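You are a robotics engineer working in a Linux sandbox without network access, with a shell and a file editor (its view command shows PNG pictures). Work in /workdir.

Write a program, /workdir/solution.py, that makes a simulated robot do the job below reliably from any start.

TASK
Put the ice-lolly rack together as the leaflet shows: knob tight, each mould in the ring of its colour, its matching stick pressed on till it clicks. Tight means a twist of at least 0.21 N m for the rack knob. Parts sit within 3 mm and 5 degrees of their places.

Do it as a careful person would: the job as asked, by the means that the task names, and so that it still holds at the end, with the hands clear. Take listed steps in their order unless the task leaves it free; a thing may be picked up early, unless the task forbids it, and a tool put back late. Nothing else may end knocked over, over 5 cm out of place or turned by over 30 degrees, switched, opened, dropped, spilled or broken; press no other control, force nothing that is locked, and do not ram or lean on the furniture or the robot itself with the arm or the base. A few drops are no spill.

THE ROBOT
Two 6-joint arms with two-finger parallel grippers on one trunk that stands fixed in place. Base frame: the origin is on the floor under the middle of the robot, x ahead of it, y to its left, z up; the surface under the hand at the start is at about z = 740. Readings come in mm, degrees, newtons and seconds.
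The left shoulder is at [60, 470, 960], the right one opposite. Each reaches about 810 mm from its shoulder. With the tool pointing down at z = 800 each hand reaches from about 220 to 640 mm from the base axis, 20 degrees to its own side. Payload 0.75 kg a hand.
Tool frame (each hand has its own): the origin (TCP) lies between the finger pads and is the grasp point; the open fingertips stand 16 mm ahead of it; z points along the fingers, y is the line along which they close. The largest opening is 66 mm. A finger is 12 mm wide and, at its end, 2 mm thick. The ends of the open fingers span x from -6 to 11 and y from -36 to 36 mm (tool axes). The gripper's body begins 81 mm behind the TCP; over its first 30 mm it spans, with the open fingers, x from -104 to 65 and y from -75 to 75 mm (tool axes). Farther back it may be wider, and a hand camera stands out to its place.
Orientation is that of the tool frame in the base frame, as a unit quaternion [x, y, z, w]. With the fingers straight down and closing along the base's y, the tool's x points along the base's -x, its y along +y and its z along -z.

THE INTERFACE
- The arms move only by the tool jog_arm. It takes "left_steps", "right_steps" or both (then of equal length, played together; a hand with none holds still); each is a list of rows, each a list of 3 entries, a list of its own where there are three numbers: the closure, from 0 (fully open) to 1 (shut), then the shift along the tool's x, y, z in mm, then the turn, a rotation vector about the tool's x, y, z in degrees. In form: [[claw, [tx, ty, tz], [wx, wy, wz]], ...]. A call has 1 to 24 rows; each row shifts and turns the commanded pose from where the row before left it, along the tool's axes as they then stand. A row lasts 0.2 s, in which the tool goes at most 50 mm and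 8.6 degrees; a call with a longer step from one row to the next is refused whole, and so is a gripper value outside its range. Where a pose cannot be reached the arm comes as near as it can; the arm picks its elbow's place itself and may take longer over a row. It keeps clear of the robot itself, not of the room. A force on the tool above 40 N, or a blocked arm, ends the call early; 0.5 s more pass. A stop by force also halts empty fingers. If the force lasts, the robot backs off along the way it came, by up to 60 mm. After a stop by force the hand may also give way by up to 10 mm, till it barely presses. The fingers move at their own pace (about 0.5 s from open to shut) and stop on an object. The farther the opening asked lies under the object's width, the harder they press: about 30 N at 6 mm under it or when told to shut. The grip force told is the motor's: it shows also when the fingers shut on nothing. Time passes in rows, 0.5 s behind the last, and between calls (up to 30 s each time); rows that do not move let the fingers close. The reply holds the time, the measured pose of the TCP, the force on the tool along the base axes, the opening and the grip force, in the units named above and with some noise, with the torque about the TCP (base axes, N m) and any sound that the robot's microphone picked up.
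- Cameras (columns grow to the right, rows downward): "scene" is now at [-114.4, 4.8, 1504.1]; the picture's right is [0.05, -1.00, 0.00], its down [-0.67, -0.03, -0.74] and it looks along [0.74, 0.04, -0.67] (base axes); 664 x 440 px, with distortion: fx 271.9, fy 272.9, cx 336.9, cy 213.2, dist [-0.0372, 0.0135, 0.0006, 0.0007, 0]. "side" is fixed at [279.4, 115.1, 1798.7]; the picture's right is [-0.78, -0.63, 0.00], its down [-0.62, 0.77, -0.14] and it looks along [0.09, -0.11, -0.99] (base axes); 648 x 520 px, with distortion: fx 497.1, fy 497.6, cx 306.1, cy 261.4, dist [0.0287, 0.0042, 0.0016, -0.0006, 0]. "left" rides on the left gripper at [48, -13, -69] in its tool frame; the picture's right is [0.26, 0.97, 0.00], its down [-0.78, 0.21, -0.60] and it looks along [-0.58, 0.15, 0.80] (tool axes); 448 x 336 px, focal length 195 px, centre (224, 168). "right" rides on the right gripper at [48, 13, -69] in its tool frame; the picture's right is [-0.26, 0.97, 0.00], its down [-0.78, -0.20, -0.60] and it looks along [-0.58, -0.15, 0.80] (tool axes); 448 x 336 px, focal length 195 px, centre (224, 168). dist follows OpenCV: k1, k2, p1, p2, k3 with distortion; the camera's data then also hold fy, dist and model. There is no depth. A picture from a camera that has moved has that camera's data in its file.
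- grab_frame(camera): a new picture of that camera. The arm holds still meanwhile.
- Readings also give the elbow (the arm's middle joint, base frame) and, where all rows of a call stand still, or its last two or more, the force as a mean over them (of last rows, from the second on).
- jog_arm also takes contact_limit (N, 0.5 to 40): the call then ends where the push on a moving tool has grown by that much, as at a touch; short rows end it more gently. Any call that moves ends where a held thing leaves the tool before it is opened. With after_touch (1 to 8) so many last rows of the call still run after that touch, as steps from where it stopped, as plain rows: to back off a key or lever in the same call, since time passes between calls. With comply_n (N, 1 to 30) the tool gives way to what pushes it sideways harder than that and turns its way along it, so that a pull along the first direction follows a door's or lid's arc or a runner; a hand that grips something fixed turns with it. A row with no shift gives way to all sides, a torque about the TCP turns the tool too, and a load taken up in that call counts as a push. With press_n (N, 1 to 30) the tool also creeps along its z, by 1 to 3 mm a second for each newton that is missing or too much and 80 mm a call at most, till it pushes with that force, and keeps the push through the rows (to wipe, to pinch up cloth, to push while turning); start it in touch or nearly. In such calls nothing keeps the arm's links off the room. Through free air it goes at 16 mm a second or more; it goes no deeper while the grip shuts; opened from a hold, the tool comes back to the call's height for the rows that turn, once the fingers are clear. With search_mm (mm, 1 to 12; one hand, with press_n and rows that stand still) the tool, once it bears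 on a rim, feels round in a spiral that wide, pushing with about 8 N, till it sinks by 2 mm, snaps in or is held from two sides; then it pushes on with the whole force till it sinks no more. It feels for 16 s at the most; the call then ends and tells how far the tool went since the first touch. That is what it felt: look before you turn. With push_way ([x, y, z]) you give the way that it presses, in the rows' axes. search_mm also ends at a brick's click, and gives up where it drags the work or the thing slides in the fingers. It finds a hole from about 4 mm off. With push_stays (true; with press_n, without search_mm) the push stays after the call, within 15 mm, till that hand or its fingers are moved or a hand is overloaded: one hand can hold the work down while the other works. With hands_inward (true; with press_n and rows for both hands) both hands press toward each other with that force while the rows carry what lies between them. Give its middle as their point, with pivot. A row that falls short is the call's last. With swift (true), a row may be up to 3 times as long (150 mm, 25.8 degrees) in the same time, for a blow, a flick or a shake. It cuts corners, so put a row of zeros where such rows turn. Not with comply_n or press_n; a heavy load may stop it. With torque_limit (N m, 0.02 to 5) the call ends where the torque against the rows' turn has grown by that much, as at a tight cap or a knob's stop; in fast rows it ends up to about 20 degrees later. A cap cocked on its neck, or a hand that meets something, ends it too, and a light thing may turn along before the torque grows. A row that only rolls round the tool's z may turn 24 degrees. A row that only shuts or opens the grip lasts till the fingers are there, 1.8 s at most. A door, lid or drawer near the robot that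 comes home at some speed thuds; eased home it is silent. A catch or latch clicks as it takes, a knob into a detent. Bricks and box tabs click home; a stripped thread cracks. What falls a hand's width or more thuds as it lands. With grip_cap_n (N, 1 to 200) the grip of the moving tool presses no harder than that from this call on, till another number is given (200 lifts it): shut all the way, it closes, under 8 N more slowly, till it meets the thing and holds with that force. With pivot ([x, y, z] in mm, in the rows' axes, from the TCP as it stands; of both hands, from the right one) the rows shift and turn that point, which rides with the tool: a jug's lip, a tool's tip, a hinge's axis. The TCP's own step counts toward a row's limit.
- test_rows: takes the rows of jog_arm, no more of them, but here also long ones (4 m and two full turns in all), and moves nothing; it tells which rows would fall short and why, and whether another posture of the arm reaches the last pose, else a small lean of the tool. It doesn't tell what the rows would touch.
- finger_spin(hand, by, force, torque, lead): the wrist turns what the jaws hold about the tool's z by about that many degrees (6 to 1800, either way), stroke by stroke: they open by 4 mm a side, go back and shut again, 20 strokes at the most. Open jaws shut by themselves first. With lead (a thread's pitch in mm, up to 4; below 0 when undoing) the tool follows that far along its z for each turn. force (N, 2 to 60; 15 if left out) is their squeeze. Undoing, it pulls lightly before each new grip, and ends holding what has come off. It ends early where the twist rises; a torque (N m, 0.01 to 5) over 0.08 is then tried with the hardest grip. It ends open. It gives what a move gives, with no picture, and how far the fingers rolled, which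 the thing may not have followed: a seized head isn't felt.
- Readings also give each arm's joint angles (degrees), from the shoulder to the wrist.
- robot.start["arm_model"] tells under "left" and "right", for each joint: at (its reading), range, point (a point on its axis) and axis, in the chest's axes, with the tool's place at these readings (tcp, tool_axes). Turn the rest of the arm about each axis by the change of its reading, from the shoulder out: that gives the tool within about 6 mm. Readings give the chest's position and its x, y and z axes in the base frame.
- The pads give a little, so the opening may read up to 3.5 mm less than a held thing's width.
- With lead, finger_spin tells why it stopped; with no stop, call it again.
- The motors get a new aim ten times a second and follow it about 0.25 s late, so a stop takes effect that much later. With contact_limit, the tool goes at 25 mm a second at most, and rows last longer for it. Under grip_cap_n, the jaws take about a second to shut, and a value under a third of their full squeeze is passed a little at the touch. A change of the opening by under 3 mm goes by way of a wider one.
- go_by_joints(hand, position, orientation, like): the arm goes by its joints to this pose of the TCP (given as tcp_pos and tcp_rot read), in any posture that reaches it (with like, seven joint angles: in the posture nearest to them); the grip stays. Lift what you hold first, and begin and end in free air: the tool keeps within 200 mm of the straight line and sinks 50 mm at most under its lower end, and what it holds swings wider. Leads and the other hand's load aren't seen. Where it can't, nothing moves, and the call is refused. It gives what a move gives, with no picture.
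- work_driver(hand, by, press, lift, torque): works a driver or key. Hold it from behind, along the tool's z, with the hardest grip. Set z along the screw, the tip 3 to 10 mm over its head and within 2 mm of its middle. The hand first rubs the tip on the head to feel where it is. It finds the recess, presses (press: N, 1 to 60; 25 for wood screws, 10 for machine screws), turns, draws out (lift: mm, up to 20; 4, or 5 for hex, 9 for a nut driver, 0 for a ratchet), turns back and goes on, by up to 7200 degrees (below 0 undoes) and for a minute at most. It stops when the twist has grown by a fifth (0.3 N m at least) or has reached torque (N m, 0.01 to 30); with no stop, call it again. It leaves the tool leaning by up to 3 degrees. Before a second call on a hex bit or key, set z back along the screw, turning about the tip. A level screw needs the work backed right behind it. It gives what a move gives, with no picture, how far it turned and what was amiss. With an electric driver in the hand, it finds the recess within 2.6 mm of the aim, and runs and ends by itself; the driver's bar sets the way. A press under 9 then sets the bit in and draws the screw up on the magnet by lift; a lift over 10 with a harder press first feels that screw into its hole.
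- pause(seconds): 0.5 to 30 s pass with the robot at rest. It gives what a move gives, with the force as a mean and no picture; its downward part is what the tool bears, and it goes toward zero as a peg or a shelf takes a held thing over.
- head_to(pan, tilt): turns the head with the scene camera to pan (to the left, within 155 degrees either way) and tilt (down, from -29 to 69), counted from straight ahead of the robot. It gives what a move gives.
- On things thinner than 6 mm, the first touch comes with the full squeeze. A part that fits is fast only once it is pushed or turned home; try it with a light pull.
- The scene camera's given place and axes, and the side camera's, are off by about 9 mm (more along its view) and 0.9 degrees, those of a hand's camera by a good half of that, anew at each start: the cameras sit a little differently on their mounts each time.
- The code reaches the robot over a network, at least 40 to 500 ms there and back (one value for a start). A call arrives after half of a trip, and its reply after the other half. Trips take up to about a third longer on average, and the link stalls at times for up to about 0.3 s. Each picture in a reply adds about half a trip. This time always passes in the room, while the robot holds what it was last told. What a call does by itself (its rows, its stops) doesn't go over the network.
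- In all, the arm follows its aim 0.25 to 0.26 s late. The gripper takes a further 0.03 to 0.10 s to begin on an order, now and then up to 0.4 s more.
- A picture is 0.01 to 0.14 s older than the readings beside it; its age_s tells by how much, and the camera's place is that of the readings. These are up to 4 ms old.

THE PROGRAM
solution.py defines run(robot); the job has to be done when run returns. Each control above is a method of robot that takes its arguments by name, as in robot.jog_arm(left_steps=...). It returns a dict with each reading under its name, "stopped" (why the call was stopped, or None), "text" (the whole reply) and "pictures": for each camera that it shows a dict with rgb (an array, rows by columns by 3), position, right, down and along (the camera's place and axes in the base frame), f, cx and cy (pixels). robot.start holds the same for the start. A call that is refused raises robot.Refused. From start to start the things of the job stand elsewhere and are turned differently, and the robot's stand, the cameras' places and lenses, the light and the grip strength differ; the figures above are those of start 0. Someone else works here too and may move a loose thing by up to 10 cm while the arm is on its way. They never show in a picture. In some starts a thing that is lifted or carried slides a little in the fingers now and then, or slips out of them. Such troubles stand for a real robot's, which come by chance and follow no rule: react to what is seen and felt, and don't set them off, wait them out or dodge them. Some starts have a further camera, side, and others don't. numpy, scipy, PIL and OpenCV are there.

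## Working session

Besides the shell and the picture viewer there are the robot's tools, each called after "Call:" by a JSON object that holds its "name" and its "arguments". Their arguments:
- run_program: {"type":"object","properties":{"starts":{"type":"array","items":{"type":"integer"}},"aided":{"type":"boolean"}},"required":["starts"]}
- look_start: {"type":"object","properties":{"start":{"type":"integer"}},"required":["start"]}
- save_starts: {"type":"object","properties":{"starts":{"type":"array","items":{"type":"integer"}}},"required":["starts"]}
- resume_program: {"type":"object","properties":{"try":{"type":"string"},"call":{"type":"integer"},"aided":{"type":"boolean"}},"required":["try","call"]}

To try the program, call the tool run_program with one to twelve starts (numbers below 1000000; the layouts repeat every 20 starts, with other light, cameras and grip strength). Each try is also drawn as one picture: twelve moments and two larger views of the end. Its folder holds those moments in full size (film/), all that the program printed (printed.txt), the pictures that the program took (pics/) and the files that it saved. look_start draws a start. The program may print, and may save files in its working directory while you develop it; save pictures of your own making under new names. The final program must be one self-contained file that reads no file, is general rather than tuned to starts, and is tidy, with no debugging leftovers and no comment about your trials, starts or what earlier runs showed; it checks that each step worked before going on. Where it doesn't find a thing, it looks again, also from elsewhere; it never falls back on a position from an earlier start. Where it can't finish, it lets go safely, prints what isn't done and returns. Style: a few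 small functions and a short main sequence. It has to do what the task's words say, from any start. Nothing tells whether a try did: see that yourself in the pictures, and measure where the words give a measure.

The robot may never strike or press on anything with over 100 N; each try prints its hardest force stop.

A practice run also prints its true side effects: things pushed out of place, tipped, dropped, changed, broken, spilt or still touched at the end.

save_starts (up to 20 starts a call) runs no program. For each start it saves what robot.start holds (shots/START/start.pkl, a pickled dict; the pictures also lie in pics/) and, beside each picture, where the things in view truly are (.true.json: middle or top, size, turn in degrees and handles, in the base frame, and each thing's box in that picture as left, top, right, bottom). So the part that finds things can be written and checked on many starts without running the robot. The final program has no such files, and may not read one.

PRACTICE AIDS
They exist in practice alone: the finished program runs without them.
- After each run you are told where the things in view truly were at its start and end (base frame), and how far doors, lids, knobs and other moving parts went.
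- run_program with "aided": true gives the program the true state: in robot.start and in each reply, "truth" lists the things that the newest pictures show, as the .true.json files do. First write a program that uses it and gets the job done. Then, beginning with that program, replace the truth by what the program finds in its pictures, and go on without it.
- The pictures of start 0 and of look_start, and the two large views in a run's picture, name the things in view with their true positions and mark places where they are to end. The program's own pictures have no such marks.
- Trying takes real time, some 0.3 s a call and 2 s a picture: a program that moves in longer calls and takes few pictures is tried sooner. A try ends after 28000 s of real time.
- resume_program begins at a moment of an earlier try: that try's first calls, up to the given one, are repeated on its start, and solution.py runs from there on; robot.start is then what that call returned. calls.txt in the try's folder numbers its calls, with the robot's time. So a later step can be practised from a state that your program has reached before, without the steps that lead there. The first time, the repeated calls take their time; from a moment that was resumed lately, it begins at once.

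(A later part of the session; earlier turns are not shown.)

```bash
cd /workdir; md5sum solution.py dev/final_v1.txt; cat dev/p3_vision.py
```

```text
142485029b8f098e66a81409015c639f  solution.py
142485029b8f098e66a81409015c639f  dev/final_v1.txt

# ---------------------------------------------------------------- vision

# hue, half the hue's range, least saturation in the shade (bright faces look paler)
HUES = {'red': (4, 13.5, 0.58), 'orange': (24, 9, 0.83), 'yellow': (48, 11, 0.55), 'green': (106, 44, 0.34),
        'teal': (162, 36, 0.34), 'blue': (218, 28, 0.24), 'purple': (300, 50, 0.3)}


def ramp(value, width):
    return np.clip(0.5 + value / width, 0, 1)


def likeness(rgb, colour):
    """How well each pixel fits a colour, from 0 to 1."""
    hue, saturation, value = np.moveaxis(cv2.cvtColor(rgb, cv2.COLOR_RGB2HSV), -1, 0)
    if colour == 'black':
        return ramp(85 - value, 40)
    if colour == 'hollow':
        return -np.log(value + 10)
    if colour == 'white':
        return ramp(0.18 - saturation, 0.24) * ramp(value - 75, 30)
    middle, spread, least = HUES[colour]
    away = np.abs((hue - middle + 180) % 360 - 180)
    vivid = saturation - least * (1 - (value / 320) ** 2)
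    return ramp(spread - away, spread / 2) * ramp(vivid, 0.2) * ramp(value - 20, 15)


def sample(image, pixels):
    flat = pixels.reshape(len(pixels), -1, 2).astype(np.float32)
    return cv2.remap(image, flat, None, cv2.INTER_LINEAR).reshape(pixels.shape[:-1] + image.shape[2:])


def grid(span, step):
    x, y = np.meshgrid(*[step * np.arange(-round(s / step), round(s / step) + 1.0) for s in np.broadcast_to(span, 2)])
    return np.c_[x.ravel(), y.ravel(), np.zeros(x.size)]


class Picture:
    def __init__(self, data, cast=1.0):
        self.data = data
        self.rgb = cv2.GaussianBlur(np.float32(data['rgb']) / np.float32(cast), (0, 0), 0.5)
        self.camera = pose(data['position'], np.c_[data['right'], data['down'], data['along']])

    def project(self, points):
        """Pixels of points given in the camera's frame."""
        data = self.data
        flat = points[..., :2] / np.maximum(points[..., 2:], 5)
        if 'dist' in data:
            square = (flat ** 2).sum(-1, keepdims=True)
            flat = flat * (1 + data['dist'][0] * square + data['dist'][1] * square ** 2)
        return flat * (data['f'], data.get('fy', data['f'])) + (data['cx'] - 0.5, data['cy'] - 0.5)

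    def cast(self, place):
        """The colour cast that is left in the picture, from the face of the white stand or plate."""
        rgb = sample(self.rgb, self.project(apply(place, grid((60, 95), 5)))[None])
        rgb = rgb[(likeness(rgb, 'white') > 0.2) & (rgb.max(2) < 245)]
        return np.median(rgb / rgb.mean(1, keepdims=True), 0) if len(rgb) > 50 else 1.0

    def seek(self, place, part, span, swing=0):
        """The shift and turn in a part's own plane at which its outline fits best."""
        like, shifts, best = likeness(self.rgb, part.colour), grid(15, 3), (np.zeros(6), -1.0)
        for cell, yaw in product(grid(span, 33), range(-swing, swing + 1, 3)):
            outline = part.outline(place @ pose(cell))
            outline = outline[::len(outline) // 100 + 1] @ turn(z=yaw).T
            deep, inside, outside = [
                sample(like, self.project(apply(place, cell + shifts[:, None] + outline[:, 0] + depth * outline[:, 2])))
                for depth in (-6, -2.5, 4)]
            fit = ((deep + inside) * (1.5 - outside)).mean(1)
            if fit.max() > best[1]:
                best = (np.r_[cell + shifts[fit.argmax()], 0, 0, yaw], fit.max())
        return best[0]

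    def edges(self, place, outline, colour, reach):
        """For each outline point: the edge found near it, its normal, if it was found, if it is in view."""
        pixel, ahead, beyond = (self.project(apply(place, outline[:, 0] + step))
                                for step in (0, 0.1 * outline[:, 1], 0.1 * outline[:, 2]))
        along = (ahead - pixel) / (norm(ahead - pixel, axis=1, keepdims=True) + 1e-9)
        normal = along[:, ::-1] * (-1, 1)
        normal *= np.sign(((beyond - pixel) * normal).sum(1, keepdims=True))
        offsets = np.arange(-reach - 6, reach + 6.1, 0.5)
        line = pixel[:, None] + offsets[:, None] * normal[:, None]
        rgb = sum(sample(self.rgb, line + k * along[:, None]) for k in (-1, 0, 1)) / 3
        slope = norm(gaussian_filter1d(rgb, 1.2, axis=1, order=1), axis=2)
        like, bright = likeness(rgb, colour), rgb.max(2)
        inside = np.roll(maximum_filter1d(like, 9, axis=1), 7, 1)
        outside = np.roll(minimum_filter1d(like, 3, axis=1), -4, 1)
        clear = (np.roll(maximum_filter1d(bright, 5, axis=1), -6, 1) > 50) | (colour in ('black', 'hollow'))
        peak = (slope >= np.roll(slope, 1, 1)) & (slope > np.roll(slope, -1, 1)) & (np.abs(offsets) <= reach)
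        score = slope * (peak & clear & (inside - outside > 0.3)) * np.exp(-(offsets / reach) ** 2)
        rows, best = np.arange(len(pixel)), np.clip(score.argmax(1), 1, len(offsets) - 2)
        before, at, after = (slope[rows, best + k] for k in (-1, 0, 1))
        offset = offsets[best] + 0.25 * (before - after) / np.minimum(before - 2 * at + after, -1e-6)
        framed = (np.abs(pixel / self.rgb.shape[1::-1] - 0.5) < 0.485).all(1)
        found = framed & (score[rows, best] > 2)
        return pixel + offset[:, None] * normal, normal, found, found | framed & clear[:, len(offsets) // 2]

    def trace(self, place, part, reach):
        """All of a part's outline points, followed by what edges() tells of them."""
        features = [(part.outline(place), part.colour)] + [(MOUTH, 'hollow')] * (part.shape is MOULD)
        found = [(outline[:, 0], *self.edges(place, outline, colour, reach)) for outline, colour in features]
        return [np.concatenate(column) for column in zip(*found)]
```

```bash
cd /workdir; cat dev/p5_arm.py
```

```text
# ---------------------------------------------------------------- one arm

OPENING, AJAR = 66.1, 52.0
SAFE_HEIGHT = 930.0
STIFFNESS = np.array([3.2, 2.8, 4.0, 0.6, 1.0, 0.4])  # N m for each degree that a joint lags


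def between(start, end, step, turn_step):
    """Poses from start (left out) to end, evenly spaced."""
    shift, spin = end[:3, 3] - start[:3, 3], turn_of(start[:3, :3].T @ end[:3, :3])
    count = int(max(norm(shift) / step, norm(spin) / turn_step)) + 1
    return [pose(start[:3, 3] + t * shift, start[:3, :3] @ turn(*t * spin)) for t in np.arange(1, count + 1) / count]


class Arm:
    """Moves one hand to true poses, though its joints stick and read wrong, and looks through its camera."""

    def __init__(self, robot, name, belief):
        self.robot, self.name, self.belief = robot, name, belief
        self.side = 1 if name == 'left' else -1
        self.reply, self.claw, self.heard, self.cast = robot.start, 0.0, '', 1.0
        self.command = self.reading()
        self.q = inverse(self.side, self.command)
        self.mount = inv(self.command) @ Picture(robot.start['pictures'][name]).camera
        self.offsets = belief.slot(2.5)
        self.lens = belief.slot((4, 4, 6, 0.35, 0.35, 0.35))
        self.wobble = belief.slot(1)
        self.fingers = Part(belief, 'fingers', 'black', fingers(OPENING), 0)
        self.lag = {1: np.array([0.15, -0.25, -0.1, 0.2, 0.3, 0.2]),
                    -1: np.array([-0.15, -2.8, -1.1, -0.15, -0.3, -0.2])}

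    def reading(self):
        return pose(self.reply[self.name + '_tcp_pos'],
                    Rotation.from_quat(self.reply[self.name + '_tcp_rot']).as_matrix())

    def tool(self):
        """Where the tool truly is."""
        return forward(self.side, self.q + self.belief.x[self.offsets])

    def width(self):
        return self.reply[self.name + '_grip_width']

    def twist(self):
        """The torque with which the tool turns clockwise about its own axis."""
        return -self.reading()[:3, 2] @ self.reply[self.name + '_ft_torque']

    def heard_click(self):
        return 'snap' in self.heard or 'click' in self.heard

    def note(self, reply):
        self.reply = reply
        self.heard += reply['text'].lower()
        self.moved_to(inverse(self.side, self.reading()))

    def moved_to(self, q):
        self.belief.loosen(self.offsets, 0.025 * np.sqrt(np.abs(q - self.q).max()))
        self.q = q

    def play(self, commands, turn_step=8, **options):
        """Sends the tool's commanded poses as rows and tells whether all of them ran."""
        rows = []
        for command in commands:
            for step in between(self.command, command, 45, turn_step):
                change = inv(self.command) @ step
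                rows.append([self.claw, change[:3, 3].tolist(), turn_of(change[:3, :3]).tolist()])
                self.command = step
        for first in range(0, len(rows), 24):
            self.note(self.robot.jog_arm(**{self.name + '_steps': rows[first:first + 24]}, **options))
            if self.reply['stopped'] or 'out of reach' in self.reply['text']:
                self.command = forward(self.side, self.q + self.lag_at(self.q, 0))
                return False
        return True

    def load(self, q):
        """The shoulder sticks the more, the farther the arm is stretched."""
        return np.array([1, norm(wrist_of(self.side, forward(self.side, q))[:2]) / 550, 1, 1, 1, 1])

    def lag_at(self, q, way):
        """How far the command must lead a joint that goes up (1), down (-1) or stays (0)."""
        return (1 + way) / 2 * self.lag[1] + (1 - way) / 2 * self.lag[-1] * self.load(q)

    def joints(self, tool):
        return inverse(self.side, tool) - self.belief.x[self.offsets]

    def give(self, q):
        """How far the soft joints give way while the tool pushes down with one newton."""
        drops = [forward(self.side, q)[2, 3] - forward(self.side, q + unit)[2, 3] for unit in np.eye(6)]
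        return np.degrees(drops) / 1000 / STIFFNESS

    def move(self, *goals, step=25, free=True, push=0):
        """Goes along straight lines; in free air it learns the joints' lags from what it misses."""
        path = [self.tool()]
        for goal in goals:
            path += between(path[-1], goal, step, 6)
        if step > 12:
            path[-1:] = between(path[-2], path[-1], 10, 3) + [path[-1]]
        commands, anchor, since, way = [], self.q, self.q, np.zeros(6)
        for q in map(self.joints, path[1:]):
            moving = np.abs(q - anchor) > 0.12
            now = np.where(moving, np.sign(q - anchor), way)
            since, anchor, way = np.where(now != way, anchor, since), np.where(moving, q, anchor), now
            if push:
                way[1] = 1
            commands.append(forward(self.side, q + self.lag_at(q, way) + push * self.give(q)))
        if self.play(commands) and free:
            miss = np.clip(q - self.q, -0.8, 0.8) * np.clip(np.abs(q - since) / 0.5, 0.4, 1) * 0.4
            self.lag[1] += miss * (way > 0)
            self.lag[-1] += miss * (way < 0) / self.load(q)

    def rise(self, height=SAFE_HEIGHT):
        """Goes up; where the arm is too short for that, also back toward its shoulder."""
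        tool = self.tool()
        if tool[2, 3] < height:
            goal = raised(tool, height - tool[2, 3])
            wrist = wrist_of(self.side, goal) * (1, 1, 0)
            inward = max(0, norm(wrist) - np.sqrt(590 ** 2 - wrist_of(self.side, goal)[2] ** 2))
            self.move(pose(-inward * wrist / norm(wrist)) @ goal, step=15, free=False)

    def travel(self, goal):
        """Goes up, then by joints through free air; afterwards the commanded pose is known exactly."""
        self.rise()
        q = self.joints(goal)
        q += self.lag_at(q, 0)
        command = forward(self.side, q)
        self.note(self.robot.go_by_joints(hand=self.name, position=command[:3, 3].tolist(),
                                          orientation=Rotation.from_matrix(command[:3, :3]).as_quat().tolist(),
                                          like=np.insert(q, 2, 0).tolist()))
        self.command = command

    def park(self):
        self.travel(aimed((330, 420 * self.side, 1000), 0, 0))

    def grip(self, width):
        self.claw = float(np.clip(1 - width / OPENING, 0, 1))
        self.play([self.command])

    def roll(self, angle, turn_step, **options):
        """Turns the tool clockwise about its own axis."""
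        return self.play([self.command @ pose(rotation=turn(z=t * angle)) for t in (0.5, 1, 1, 1)],
                         turn_step, **options)

    def bear_down(self, force):
        self.move(self.tool(), step=5, free=False, push=force)

    def least_lean(self, least, poses):
        """The smallest lean at which the hand reaches all of poses(lean)."""
        for lean in range(least, 51):
            if all(norm(wrist_of(self.side, tool)) < 590 for tool in poses(lean)):
                return lean
        raise Trouble(f'the {self.name} hand cannot reach so far')

    def viewpoint(self, target, yaw, distance):
        def view(lean):
            return aimed(target, yaw, lean) @ pose((-10, 0, -distance))
        return view(self.least_lean(15, lambda lean: [view(lean)]))

    def picture(self):
        reply = self.robot.grab_frame(camera=self.name)
        self.heard += reply['text'].lower()
        picture = Picture(reply['pictures'][self.name], self.cast)
        self.moved_to(inverse(self.side, picture.camera @ inv(self.mount)))
        self.belief.reset(self.wobble, (0.2, 0.2, 0.2, 0.07, 0.07, 0.07))
        return picture

    def places(self, parts, x):
        """The parts' poses in the camera's frame."""
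        in_tool = inv(self.mount @ nudge(x[self.lens] + x[self.wobble]))
        in_base = in_tool @ inv(forward(self.side, self.q + x[self.offsets]))
        return [(in_tool if part.held else in_base) @ part.pose(x) for part in parts]

    def track(self, picture, parts, start=None, reach=8, least=0.22):
        """Fits the parts to the picture and returns those that were found where expected."""
        start = self.belief.x if start is None else start
        while parts:
            free = np.concatenate([self.offsets, self.lens, self.wobble] + [part.slot for part in parts])
            x, cov, shares = fit_outlines(self.belief, picture, free, parts,
                                          lambda x: self.places(parts, x), start, reach)
            found = [part for part, share in zip(parts, shares) if share > least]
            if found == parts:
                self.belief.adopt(free, x[free], cov)
                break
            parts = found
        return parts

    def follow(self, picture, part, changes):
        """Tries a part with the most promising changes of its pose and takes one that fits clearly better."""
        place, = self.places([part], self.belief.x)
        spread = np.sqrt(self.belief.cov[part.slot, part.slot])

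        def merit(change):
            trial = Belief(1)
            slot = trial.slot(np.hypot(spread, change))
            *_, shares = fit_outlines(trial, picture, slot, [part], lambda x: [place @ nudge(change + x)], trial.x, 8)
            return shares[0] - 0.05 * change.any()

        changes = sorted(changes, key=lambda change: -picture.trace(place @ change, part, 2)[3].mean())
        best = max([np.zeros(6), *map(nudge_of, changes[:3])], key=merit)
        self.belief.x[part.slot] += best
        self.belief.loosen(part.slot, best)

    def spot(self, picture, part, span, swing):
        """Finds a standing part anew, within span of where it was; a white one also sets the white balance."""
        part.put(part.pose(), standing(span / 2, 0.1 if part.round else swing / 2))
        place, = self.places([part], self.belief.x)
        shift = picture.seek(place, part, span, 0 if part.round else swing)
        shift = max((shift + np.r_[step, 0, 0, 0] for step in sorted(grid(12, 3).tolist(), key=norm)),
                    key=lambda shift: picture.trace(place @ nudge(shift), part, 3)[3].mean())
        start = self.belief.x.copy()
        start[part.slot] = shift
        found = bool(self.track(picture, [part], start, 12, 0.33 if part.round else 0.5))
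        if found and part.colour == 'white':
            self.cast *= picture.cast(*self.places([part], self.belief.x))
        return found

    def calibrate(self):
        """Learns from the fingers' outlines how the camera truly sits on the hand."""
        self.fingers.put(np.eye(4), 0.05, held=True)
        for width in (OPENING, 26):
            self.grip(width)
            picture, self.fingers.shape = self.picture(), fingers(self.width())
            start = self.belief.x.copy()
            shift = picture.seek(*self.places([self.fingers], start), self.fingers, 15)
            start[self.lens[:3]] -= shift[:3] @ self.mount[:3, :3]
            self.track(picture, [self.fingers], start, 12, 0.4)
        self.grip(AJAR)
```

```bash
cd /workdir; cat dev/p6_task.py
```

```text
# ---------------------------------------------------------------- handling

class Hands:
    """Finding, picking up and setting down."""

    def __init__(self, robot):
        self.robot, self.belief, self.cast = robot, Belief(), 1.0
        self.left, self.right = Arm(robot, 'left', self.belief), Arm(robot, 'right', self.belief)
        self.loads = {}  # for an arm that holds a part: the part and where it was taken from, if it is carried
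        self.lost = []  # what has to be looked for again: arm, part and the hand's yaw

    def clear_hands(self):
        for arm in (self.left, self.right):
            arm.park()

    def overview(self):
        self.clear_hands()
        self.robot.head_to(pan=0, tilt=50)
        return Picture(self.robot.grab_frame(camera='scene')['pictures']['scene'], self.cast)

    def survey(self, picture, part, centre, span):
        """Finds a part roughly with the head's camera."""
        base = pose((*centre, part.pose()[2, 3]))
        shift = picture.seek(inv(picture.camera) @ base, part, span, 0 if part.round else 12)
        part.put(base @ nudge(shift), standing(20))

    def find(self, arm, part, yaw):
        """Looks for a part with the hand's camera: from near, from farther, and where the head sees it."""
        for distance, span, swerve, anew in ((160, 66, 0, False), (230, 132, 15, False), (180, 66, -15, True)):
            if anew:
                self.survey(self.overview(), part, part.pose()[:2, 3], 150)
            arm.travel(arm.viewpoint(part.pose()[:3, 3], yaw + swerve * arm.side, distance))
            if arm.spot(arm.picture(), part, span, 24):
                return
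        raise Trouble(f'the {part.name} was not found')

    def miss(self, arm, part):
        self.lost.append((arm, part, -30 * arm.side))
        raise Trouble(f'the {part.name} is not where it was')

    def pick(self, arm, part, point, yaw, lean):
        """Grips a part at a point of its own frame."""
        def grasp(lean, height):
            return part.pose() @ raised(aimed(point, yaw, lean), height)

        lean = arm.least_lean(lean, lambda lean: [grasp(lean, 0), grasp(lean, 50)])
        for height, step in ((70, 25), (35, 8)):
            arm.move(grasp(lean, height), step=step)
            if not arm.track(arm.picture(), [part]):
                raise Trouble(f'the {part.name} is not where it was')
        arm.move(grasp(lean, 14), step=7)
        arm.move(grasp(lean, 0), step=5)
        arm.grip(0)
        if arm.width() < 4:
            raise Trouble(f'the fingers missed the {part.name}')
        self.loads[arm] = part, part.pose()
        part.put(inv(arm.tool()) @ part.pose(), (1.2, 1.2, 1.2, 2, 2, 0.1 if part.round else 2), held=True)

    def commit(self, arm):
        """From now on the held part stays where it is if the hand has to let go."""
        self.loads[arm] = self.loads[arm][0], None

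    def carry(self, arm, part, place, **options):
        arm.move(place @ inv(part.pose()), **options)
        if arm.width() < 4:
            raise Trouble(f'the {part.name} slipped out')

    def height(self, arm, part, place):
        return (inv(place) @ arm.tool() @ part.pose())[2, 3]

    def check_hold(self, arm, part, *others, strict=True):
        """Sees how the part lies in the fingers now, and where the others are."""
        if arm.width() < 4:
            raise Trouble(f'the {part.name} slipped out')
        picture, hold = arm.picture(), part.pose()
        self.belief.loosen(part.slot, (0.3, 0.3, 0.5, 0.7, 0.7, 0.1))
        slides = [pose(-slide * UP) for slide in range(-8, 20, 2)]
        tips = [inv(hold) @ tipped(6 * UP, y=angle) @ hold for angle in range(-14, 15, 2)]
        if part.shape is not KNOB:
            arm.follow(picture, part, slides + tips)
        seen = arm.track(picture, [part, *others])
        if part not in seen:
            self.belief.loosen(part.slot, (2, 2, 4, 3, 3, 0.1))
            arm.track(picture, [part], reach=24)
        for other in others:
            if strict and other not in seen:
                self.miss(arm, other)

    def sink(self, arm, part, seat, depth):
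        """Goes down in short steps till the part is at depth over its seat or stays behind."""
        goal = height = self.height(arm, part, seat)
        while goal > depth and height < goal + 3.5:
            goal = max(height - 6, depth)
            self.carry(arm, part, raised(seat, goal), step=3, free=False)
            height = self.height(arm, part, seat)
        return height

    def lower(self, arm, part, seat, entry, depth, other):
        """Lowers the held part from entry, where it meets the other part, to depth over seat().

        Where it catches on an edge it is lifted a little and tried again, each time farther aside,
        and with a run-up from the other side, since the joints stick over short ways.
        """
        for heights, step in (([22], 15), ([15, 9], 4)):
            for height in heights:
                self.carry(arm, part, raised(seat(), entry + height), step=step)
            self.check_hold(arm, part, other)
        home = max(depth, 0) + 4.5
        for catches in range(32):
            way, next_way = (turn(z=137.5 * count)[:, 0] for count in (catches, catches + 1))
            height = self.sink(arm, part, pose(0.4 * np.sqrt(catches) * way) @ seat(), depth)
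            if height > home:
                self.carry(arm, part, pose(-3 * next_way) @ raised(seat(), height + 9), step=3, free=False)
            self.check_hold(arm, part, other, strict=False)
            if self.height(arm, part, seat()) < home:
                return
        raise Trouble(f'the {part.name} does not go into its place')

    def release(self, arm, part, place):
        arm.bear_down(0)
        arm.grip(AJAR)
        self.loads.pop(arm, None)
        part.put(place, standing(2, 0.1 if part.round else 2))
        arm.move(raised(arm.tool(), 45), step=10, free=False)

    def put_back(self, arm, part, source):
        arm.rise(970)
        for height, step in ((100, 20), (55, 10)):
            self.carry(arm, part, raised(source, height), step=step)
        self.sink(arm, part, source, 1)
        self.release(arm, part, source)

    def let_go(self, arm):
        """Takes a carried part back to where it was, opens and rises."""
        part, source = self.loads.pop(arm, (None, None))
        if source is not None and arm.width() > 4:
            with suppress(Trouble):
                self.put_back(arm, part, source)
        if part and part.held:
            place = (arm.tool() @ part.pose())[:3, 3]
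            part.put(pose((*place[:2], place[2] if source is None else source[2, 3])), (3, 3, 3, 2, 2, 3))
        arm.bear_down(0)
        arm.grip(AJAR)
        arm.rise()

    def attempt(self, step, *arguments):
        """Runs a step till it works, four times at the most."""
        for _ in range(4):
            try:
                while self.lost:
                    self.find(*self.lost[-1])
                    self.lost.pop()
                step(*arguments)
                return True
            except (Trouble, self.robot.Refused) as trouble:
                print(f'{step.__name__}: {trouble}')
            for arm in (self.left, self.right):
                with suppress(Trouble, self.robot.Refused):
                    self.let_go(arm)
        return False


# ---------------------------------------------------------------- the job

COLOURS = ('red', 'orange', 'yellow', 'green', 'blue', 'purple')
BASE_TOP, PLATE_RISE, KNOB_HEIGHT, STUD_RISE = 752.0, 43.0, 38.0, 13.0
MOULD_RISE, STICK_RISE = 39.0, 75.5  # their tops above the plate
SNUG = 19.0  # over this last part of its way a stick has to be pushed
BLOCK_PITCH = 70.0
WORK_PLACE = pose((300, -25, BASE_TOP))
TIGHT = 0.27  # N m beyond the wrist's own friction
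# The areas of the table that the head's camera searches first: middle and half size.
AREAS = {'stand': ((490, 0), (120, 120)), 'plate': ((620, 220), (100, 140)), 'knob': ((620, 90), (70, 140)),
         'mould': ((470, 240), (140, 170)), 'stick': ((500, -270), (140, 190))}


class Job(Hands):
    def __init__(self, robot):
        super().__init__(robot)
        self.stand = Part(self.belief, 'stand', 'white', STAND, BASE_TOP)
        self.plate = Part(self.belief, 'plate', 'white', PLATE, 773)
        self.knob = Part(self.belief, 'knob', 'teal', KNOB, 786)
        self.moulds = {colour: Part(self.belief, colour + ' mould', colour, MOULD, 830) for colour in COLOURS}
        self.sticks = {colour: Part(self.belief, colour + ' stick', colour, STICK, 852) for colour in COLOURS}
        self.rings, self.inserted = {}, set()
        self.undone = [self.plate, self.knob, *self.moulds.values(), *self.sticks.values()]

    def on_plate(self, x, y, rise):
        return pose(apply(self.plate.pose(), (x, y, rise)))

    def seat(self, part):
        rise = MOULD_RISE if part.shape is MOULD else STICK_RISE
        return self.plate.pose() @ pose((*self.rings[part.colour], rise))

    def leave(self, arm, part, place):
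        """Lets go of a part in its place on the rack, where it then hides some of the plate."""
        (x, y, top), (radius, height) = apply(inv(self.plate.pose()), place[:3, 3]), max(part.shape)
        self.plate.posts[part.name] = x, y, radius, top + height
        self.release(arm, part, place)

    def prepare(self):
        """Calibrates the hands' cameras and finds all parts roughly."""
        picture = self.overview()
        for arm in (self.left, self.right):
            arm.calibrate()
        self.survey(picture, self.stand, *AREAS['stand'])
        self.cast *= picture.cast(inv(picture.camera) @ self.stand.pose())
        picture = Picture(picture.data, self.cast)
        for part in self.undone:
            self.survey(picture, part, *AREAS[part.name.split()[-1]])
        self.square_sticks()

    def square_sticks(self):
        """The sticks do not show how they are turned, but they stand squared to the rows of their block."""
        places = np.array([stick.pose()[:2, 3] @ (1, 1j) for stick in self.sticks.values()])
        steps = (places[:, None] - places).ravel()
        yaw = np.angle((steps[np.abs(np.abs(steps) - BLOCK_PITCH) < 12] ** 4).sum(), deg=True) / 4
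        for stick in self.sticks.values():
            stick.put(pose(stick.pose()[:3, 3], turn(z=yaw)), standing(20))

    def draw_stand_near(self):
        """An upright hand, as the knob needs it, does not reach the stand where it is."""
        arm, stand = self.left, self.stand
        self.find(arm, stand, -40)
        arm.move(arm.viewpoint(stand.pose()[:3, 3], -10, 130))
        arm.track(arm.picture(), [stand])
        start = stand.pose()
        self.pick(arm, stand, (0, 0, 25), -50, 25)
        self.commit(arm)
        drawn = pose((WORK_PLACE[0, 3] - start[0, 3], 0, 0)) @ start
        arm.move(drawn @ inv(stand.pose()), WORK_PLACE @ inv(stand.pose()), step=12, free=False)
        self.release(arm, stand, WORK_PLACE)
        self.find(arm, stand, -20)
        if norm(stand.pose()[:3, 3] - WORK_PLACE[:3, 3]) > 25:
            raise Trouble('the stand did not come along')

    def fit_plate(self):
        arm, plate, stand = self.left, self.plate, self.stand

        def seat():
            return raised(stand.pose(), PLATE_RISE)

        self.find(arm, plate, 0)
        self.pick(arm, plate, (-42, 33, 6), 0, 5)
        arm.move(raised(arm.tool(), 20), step=6, free=False)
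        self.check_hold(arm, plate)
        arm.rise(885)
        self.carry(arm, plate, raised(seat(), 85), step=18)
        self.check_hold(arm, plate, stand)
        self.lower(arm, plate, seat, STUD_RISE + 6, -2, stand)
        self.release(arm, plate, seat())
        if not arm.track(arm.picture(), [plate], least=0.5):
            raise Trouble('the plate does not lie on the stand')
        self.undone.remove(plate)

    def start_knob(self):
        """The hand reaches the knob only leaning, so it stands it on the plate and grips it anew."""
        arm, knob = self.left, self.knob

        def aside():
            return self.on_plate(0, 45, KNOB_HEIGHT)

        self.find(arm, knob, -52)
        self.pick(arm, knob, (0, 0, -7), -52, 25)
        arm.move(raised(arm.tool(), 30), step=8, free=False)
        arm.rise(905)
        self.carry(arm, knob, raised(aside(), 80), step=20)
        self.lower(arm, knob, aside, 0, -2, self.plate)
        self.release(arm, knob, aside())
        self.pick(arm, knob, (0, 0, -3), -52, 0)
        arm.move(raised(arm.tool(), 35), step=8, free=False)
        self.lower(arm, knob, lambda: self.on_plate(0, 0, KNOB_HEIGHT), STUD_RISE, 5.5, self.plate)
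        self.commit(arm)

    def grip_knob(self):
        """Takes a new grip on the knob with the wrist turned back."""
        arm = self.left
        arm.bear_down(0)
        arm.grip(44)
        arm.move(raised(arm.tool(), 14), step=7, free=False)
        arm.roll(arm.q[5] - 140, 23)
        self.belief.loosen(self.plate.slot, (2, 2, 0, 0, 0, 3))
        picture = arm.picture()
        if not arm.track(picture, [self.plate], reach=14) and not arm.spot(picture, self.plate, 33, 45):
            raise Trouble('the plate is not where it was')
        grasp = self.on_plate(0, 0, KNOB_HEIGHT - 2) @ aimed((0, 0, 0), yaw_of(arm.tool()) + 180, 0)
        arm.move(raised(grasp, 7), step=4)
        arm.move(grasp, step=4)
        arm.grip(0)

    def turn_knob(self, angle, turn_step, **options):
        ran = self.left.roll(angle, turn_step, **options)
        if not 20 < self.left.width() < 32:
            raise Trouble('the fingers are off the knob')
        return ran

    def twist_on(self, friction, twists):
        """Turns the knob on in small steps, noting each twist, and tells whether two were high enough."""
        arm = self.left
        arm.bear_down(10)
        lowest = arm.tool()[2, 3] - 6
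        for _ in range(8):
            if arm.q[5] < -160 or arm.tool()[2, 3] < lowest:
                break
            self.turn_knob(7, 1.3)
            twists.append(arm.twist() - friction)
            if sum(twist >= TIGHT for twist in twists) >= 2 and twists[-1] >= TIGHT:
                return True
        return False

    def tighten_knob(self):
        """Runs the knob down in long strokes, then tightens it. It pushes down, or the stand would turn along."""
        arm, idle, twists = self.left, [0.1], [0]
        if arm.claw < 1:
            self.find(arm, self.plate, -52)
            arm.move(self.on_plate(0, 0, KNOB_HEIGHT + 10) @ aimed((0, 0, 0), -52, 0), step=12)
            self.grip_knob()
        for _ in range(18):
            arm.bear_down(8)
            if max(twists) < 0.18 and self.turn_knob(arm.q[5] + 110, 12, torque_limit=0.12):
                idle.append(arm.twist())
            elif self.twist_on(max(np.median(idle), 0.06), twists):
                self.leave(arm, self.knob, self.on_plate(0, 0, KNOB_HEIGHT))
                self.undone.remove(self.knob)
                return
            self.grip_knob()
        raise Trouble('the knob does not get tight')

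    def read_rings(self):
        arm = self.left
        self.find(arm, self.plate, -30)
        picture = arm.picture()
        place, = arm.places([self.plate], self.belief.x)
        pixels = picture.project(apply(place, [hoop((*ring, 0), 20.5, 24)[:, 0] for ring in RINGS]))
        fits = np.stack([sample(likeness(picture.rgb, colour), pixels).mean(1) for colour in COLOURS], 1)
        rings, colours = linear_sum_assignment(-fits)
        if np.sort(fits[rings, colours])[1] < 0.15:
            raise Trouble('the colours of the rings cannot be told')
        self.rings = {COLOURS[colour]: RINGS[ring] for ring, colour in zip(rings, colours)}

    def grasp_for(self, arm, part):
        """Point, yaw and lean of a grasp with which the hand also reaches the part's ring."""
        yaw, above = -40 * arm.side, raised(self.seat(part), 95)
        return (0, 0, -12.5), yaw, arm.least_lean(20, lambda lean: [above @ aimed((0, 0, 0), yaw, lean)])

    def stands_upright(self, arm, part):
        """Finds a mould or stick in its ring, where it may lean, and tells whether it is straight enough."""
        picture = arm.picture()
        if not arm.track(picture, [self.plate]):
            self.miss(arm, self.plate)
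        part.put(self.seat(part), (2, 2, 1, 1.5, 1.5, 0.1))
        lever = part.pose()[2, 3] - self.plate.pose()[2, 3]
        arm.follow(picture, part, [tipped(-lever * UP, x, y) for x, y, _ in sorted(grid(12, 2).tolist(), key=norm)])
        if not arm.track(picture, [part]):
            self.lost.append((arm, self.plate, -40 * arm.side))
            raise Trouble(f'the {part.name} is not seen in its ring')
        return norm((inv(self.seat(part)) @ part.pose())[:2, 3]) < 2.2 + 1.2 * np.radians(lever)

    def straighten(self, arm, part):
        """A mould can stay leaning in its ring; then it is lifted a little and set down again."""
        for _ in range(3):
            if self.stands_upright(arm, part):
                self.undone.remove(part)
                return
            self.pick(arm, part, *self.grasp_for(arm, part))
            self.commit(arm)
            self.carry(arm, part, raised(self.seat(part), 11), step=3, free=False)
            self.check_hold(arm, part, self.plate, strict=False)
            self.sink(arm, part, self.seat(part), 1.5)
            self.release(arm, part, self.seat(part))
        raise Trouble(f'the {part.name} does not stand upright')

    def fit_mould(self, colour):
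        arm, mould = self.left, self.moulds[colour]
        self.find(arm, mould, -40)
        self.pick(arm, mould, *self.grasp_for(arm, mould))
        arm.move(raised(arm.tool(), 25), step=7, free=False)
        self.check_hold(arm, mould)
        arm.rise(920)
        self.carry(arm, mould, raised(self.seat(mould), 95))
        self.lower(arm, mould, lambda: self.seat(mould), PLATE_RISE, 1.5, self.plate)
        self.leave(arm, mould, self.seat(mould))

    def meet_rack(self):
        """Lets the right hand learn its errors from views of the plate."""
        arm = self.right
        self.left.park()
        self.find(arm, self.plate, 40)
        for yaw, distance in ((0, 130), (60, 120)):
            arm.move(arm.viewpoint(self.plate.pose()[:3, 3], yaw, distance))
            arm.track(arm.picture(), [self.plate])

    def insert_stick(self, stick, mould):
        """Fetches a stick and guides its blade into the mould."""
        arm = self.right
        self.find(arm, stick, 40)
        self.pick(arm, stick, *self.grasp_for(arm, stick))
        arm.move(raised(arm.tool(), 55), step=7, free=False)
        self.check_hold(arm, stick)
        arm.rise(970)
        for height, step in ((112, 25), (70, 10)):
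            self.carry(arm, stick, raised(self.seat(stick), height), step=step)
            self.check_hold(arm, stick, self.plate)
        mould.put(self.seat(mould), standing(1.5))
        for height in (56, 38):
            self.carry(arm, stick, raised(mould.pose(), STICK_RISE - MOULD_RISE + height), step=5)
            self.check_hold(arm, stick, self.plate, mould)
        self.inserted.add(stick)
        self.commit(arm)

    def press(self, stick, seat, force):
        """Pushes a stick down, the harder the less it sinks, and tells whether it clicked."""
        arm, height = self.right, self.height(self.right, stick, seat)
        for _ in range(14):
            if arm.heard_click() or force > (9 if height > 3.5 else 15):
                break
            goal = max(height - 6, 0)
            self.carry(arm, stick, raised(seat, goal), step=3, free=goal > SNUG, push=force)
            height = self.height(arm, stick, seat)
            if goal == 0 or goal + 2.8 < height < SNUG + 2:
                force += 3
        if not arm.heard_click():
            self.check_hold(arm, stick)
        return arm.heard_click()

    def rock(self, stick, seat, lean):
        """Tips a cap that rests on the mould's rim all round about its own middle, till it drops over it."""
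        arm = self.right
        for way in range(90, 450, 45):
            rocked = raised(seat, 5) @ tipped(STICK[-1][1] * UP, *lean * turn(z=way)[:2, 0])
            self.carry(arm, stick, rocked, step=2, free=False, push=3)
            if self.height(arm, stick, seat) < 3.5 or arm.heard_click():
                return

    def ease(self, stick, seat):
        """Takes the load off a cap that is not on yet and brings it back over the middle."""
        for height in (5, 13, 11):
            self.carry(self.right, stick, raised(seat, height), step=2, free=False)
            self.check_hold(self.right, stick, self.plate, strict=False)

    def press_home(self, stick, seat):
        """Presses a stick on. A cap that sticks is rocked, then eased off, turned a little and tried again."""
        self.right.heard = ''
        for lean, twist in ((7, 0), (9, 10), (8, -10), (9, 0)):
            turned = seat @ pose(rotation=turn(z=twist))
            if self.height(self.right, stick, seat) < SNUG:
                self.ease(stick, turned)
            if self.press(stick, pose((-0.5, -0.4, 0)) @ turned, 0):
                return
            self.rock(stick, turned, lean)
            if self.press(stick, turned, 3):
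                return
        raise Trouble(f'the {stick.name} does not click')

    def regrip_stick(self, stick, mould):
        """Takes hold of a stick that was left loose in its mould."""
        arm = self.right
        self.find(arm, self.plate, 40)
        stick.put(raised(self.seat(stick), 6), (3, 3, 2, 4, 4, 0.1))
        self.pick(arm, stick, *self.grasp_for(arm, stick))
        self.commit(arm)
        mould.put(self.seat(mould), standing(1))

    def fit_stick(self, colour):
        stick, mould = self.sticks[colour], self.moulds[colour]
        (self.regrip_stick if stick in self.inserted else self.insert_stick)(stick, mould)
        self.press_home(stick, raised(mould.pose(), STICK_RISE - MOULD_RISE))
        self.leave(self.right, stick, self.seat(stick))

    def fill(self, arm, fit, parts, colours):
        """Fits the parts of these colours and returns the colours that are done."""
        return [colour for colour in colours
                if self.attempt(fit, colour) and self.attempt(self.straighten, arm, parts[colour])]


def run(robot):
    job = Job(robot)
    rack = (job.prepare, job.draw_stand_near, job.fit_plate, job.start_knob, job.tighten_knob, job.read_rings)
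    if all(job.attempt(step) for step in rack):
        colours = job.fill(job.left, job.fit_mould, job.moulds, job.rings)
        if job.attempt(job.meet_rack):
            job.fill(job.right, job.fit_stick, job.sticks, colours)
    job.attempt(job.clear_hands)
    print('Not done: ' + ', '.join(part.name for part in job.undone) if job.undone else 'The rack is complete.')
```

```bash
cd /workdir; cat > dev/m1.py <<'E'
import cv2,numpy as np,glob
starts=[304]+list(range(400,411))
rows=[]
for s in starts:
    ims=[cv2.resize(cv2.imread(f'shots/{s}/pics/000_{c}.png'),(224,168)) for c in ('scene','left','right')]
    im=np.hstack(ims); cv2.putText(im,str(s),(3,14),0,0.5,(0,255,255),1); rows.append(im)
cv2.imwrite('dev/m1.png',np.vstack([np.hstack(rows[i:i+2]) for i in range(0,12,2)]))
E
python3 dev/m1.py; cat dev/p4_belief.py | head -120
```

```text
# ---------------------------------------------------------------- what is known

class Belief:
    """Small unknown offsets with their joint covariance, in slots of six."""

    def __init__(self, slots=24):
        self.x, self.cov, self.used = np.zeros(6 * slots), np.eye(6 * slots), 0

    def slot(self, spread):
        indices = np.arange(self.used, self.used + 6)
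        self.used += 6
        self.reset(indices, spread)
        return indices

    def reset(self, indices, spread):
        self.x[indices] = self.cov[indices] = self.cov[:, indices] = 0
        self.loosen(indices, spread)

    def loosen(self, indices, spread):
        self.cov[indices, indices] += np.square(spread)

    def adopt(self, indices, values, cov):
        """Takes new values and covariance for some offsets; the others follow."""
        prior = self.cov[np.ix_(indices, indices)]
        gain = self.cov[:, indices] @ inv(prior)
        self.x += gain @ (values - self.x[indices])
        self.cov -= gain @ (prior - cov) @ gain.T
        self.cov = (self.cov + self.cov.T) / 2


def standing(shift, yaw=0.1):
    """The spread of a part that stands upright at a known height."""
    return (shift, shift, 0.2, 0.05, 0.05, yaw)


class Part:
    """A thing with a pose: in the base frame, or in the tool frame while a hand holds it."""

    def __init__(self, belief, name, colour, shape, top):
        self.belief, self.name, self.colour, self.shape = belief, name, colour, shape
        self.round, self.posts = isinstance(shape, list), {}
        self.slot, self.base, self.held = belief.slot(1), pose(top * UP), False

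    def put(self, base, spread, held=False):
        self.base, self.held = base, held
        self.belief.reset(self.slot, spread)

    def pose(self, x=None):
        return self.base @ nudge((self.belief.x if x is None else x)[self.slot])

    def outline(self, place):
        eye = inv(place)[:3, 3]
        return lathe(self.shape, eye) if self.round else unhidden(self.shape, eye, self.posts.values())


def fit_outlines(belief, picture, free, parts, places_at, start, reach):
    """Moves the offsets `free` till the parts' outlines lie on the picture's edges.

    Returns the offsets, their covariance and the share of each outline that fits.
    """
    x, prior = start.copy(), inv(belief.cov[np.ix_(free, free)])

    def pixels(x):
        return picture.project(np.concatenate([apply(*pair) for pair in zip(places_at(x), points)]))

    for reach in np.geomspace(reach, 2, 5):
        points, *seen, in_view = zip(*[picture.trace(*pair, reach) for pair in zip(places_at(x), parts)])
        target, normal, found = map(np.concatenate, seen)
        at = pixels(x)
        slopes = np.stack([((pixels(x + 0.01 * unit) - at) * normal).sum(1) / 0.01
                           for unit in np.eye(len(x))[free]], 1)
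        miss, step = ((target - at) * normal).sum(1), np.zeros(len(free))
        for softness in (1, 0.5, 0.25, 0.25):
            weight = found / (1 + ((miss - slopes @ step) / (softness * reach)) ** 2) ** 2 / 1.2 ** 2
            cov = inv(prior + slopes.T @ (weight[:, None] * slopes))
            step = cov @ (slopes.T @ (weight * miss) + prior @ (belief.x - x)[free])
        x[free] += step
    fitting = np.split(found & (np.abs(miss - slopes @ step) < 1), np.cumsum([len(p) for p in points])[:-1])
    return x, cov, [hits.sum() / max(view.sum(), 24) for hits, view in zip(fitting, in_view)]
```

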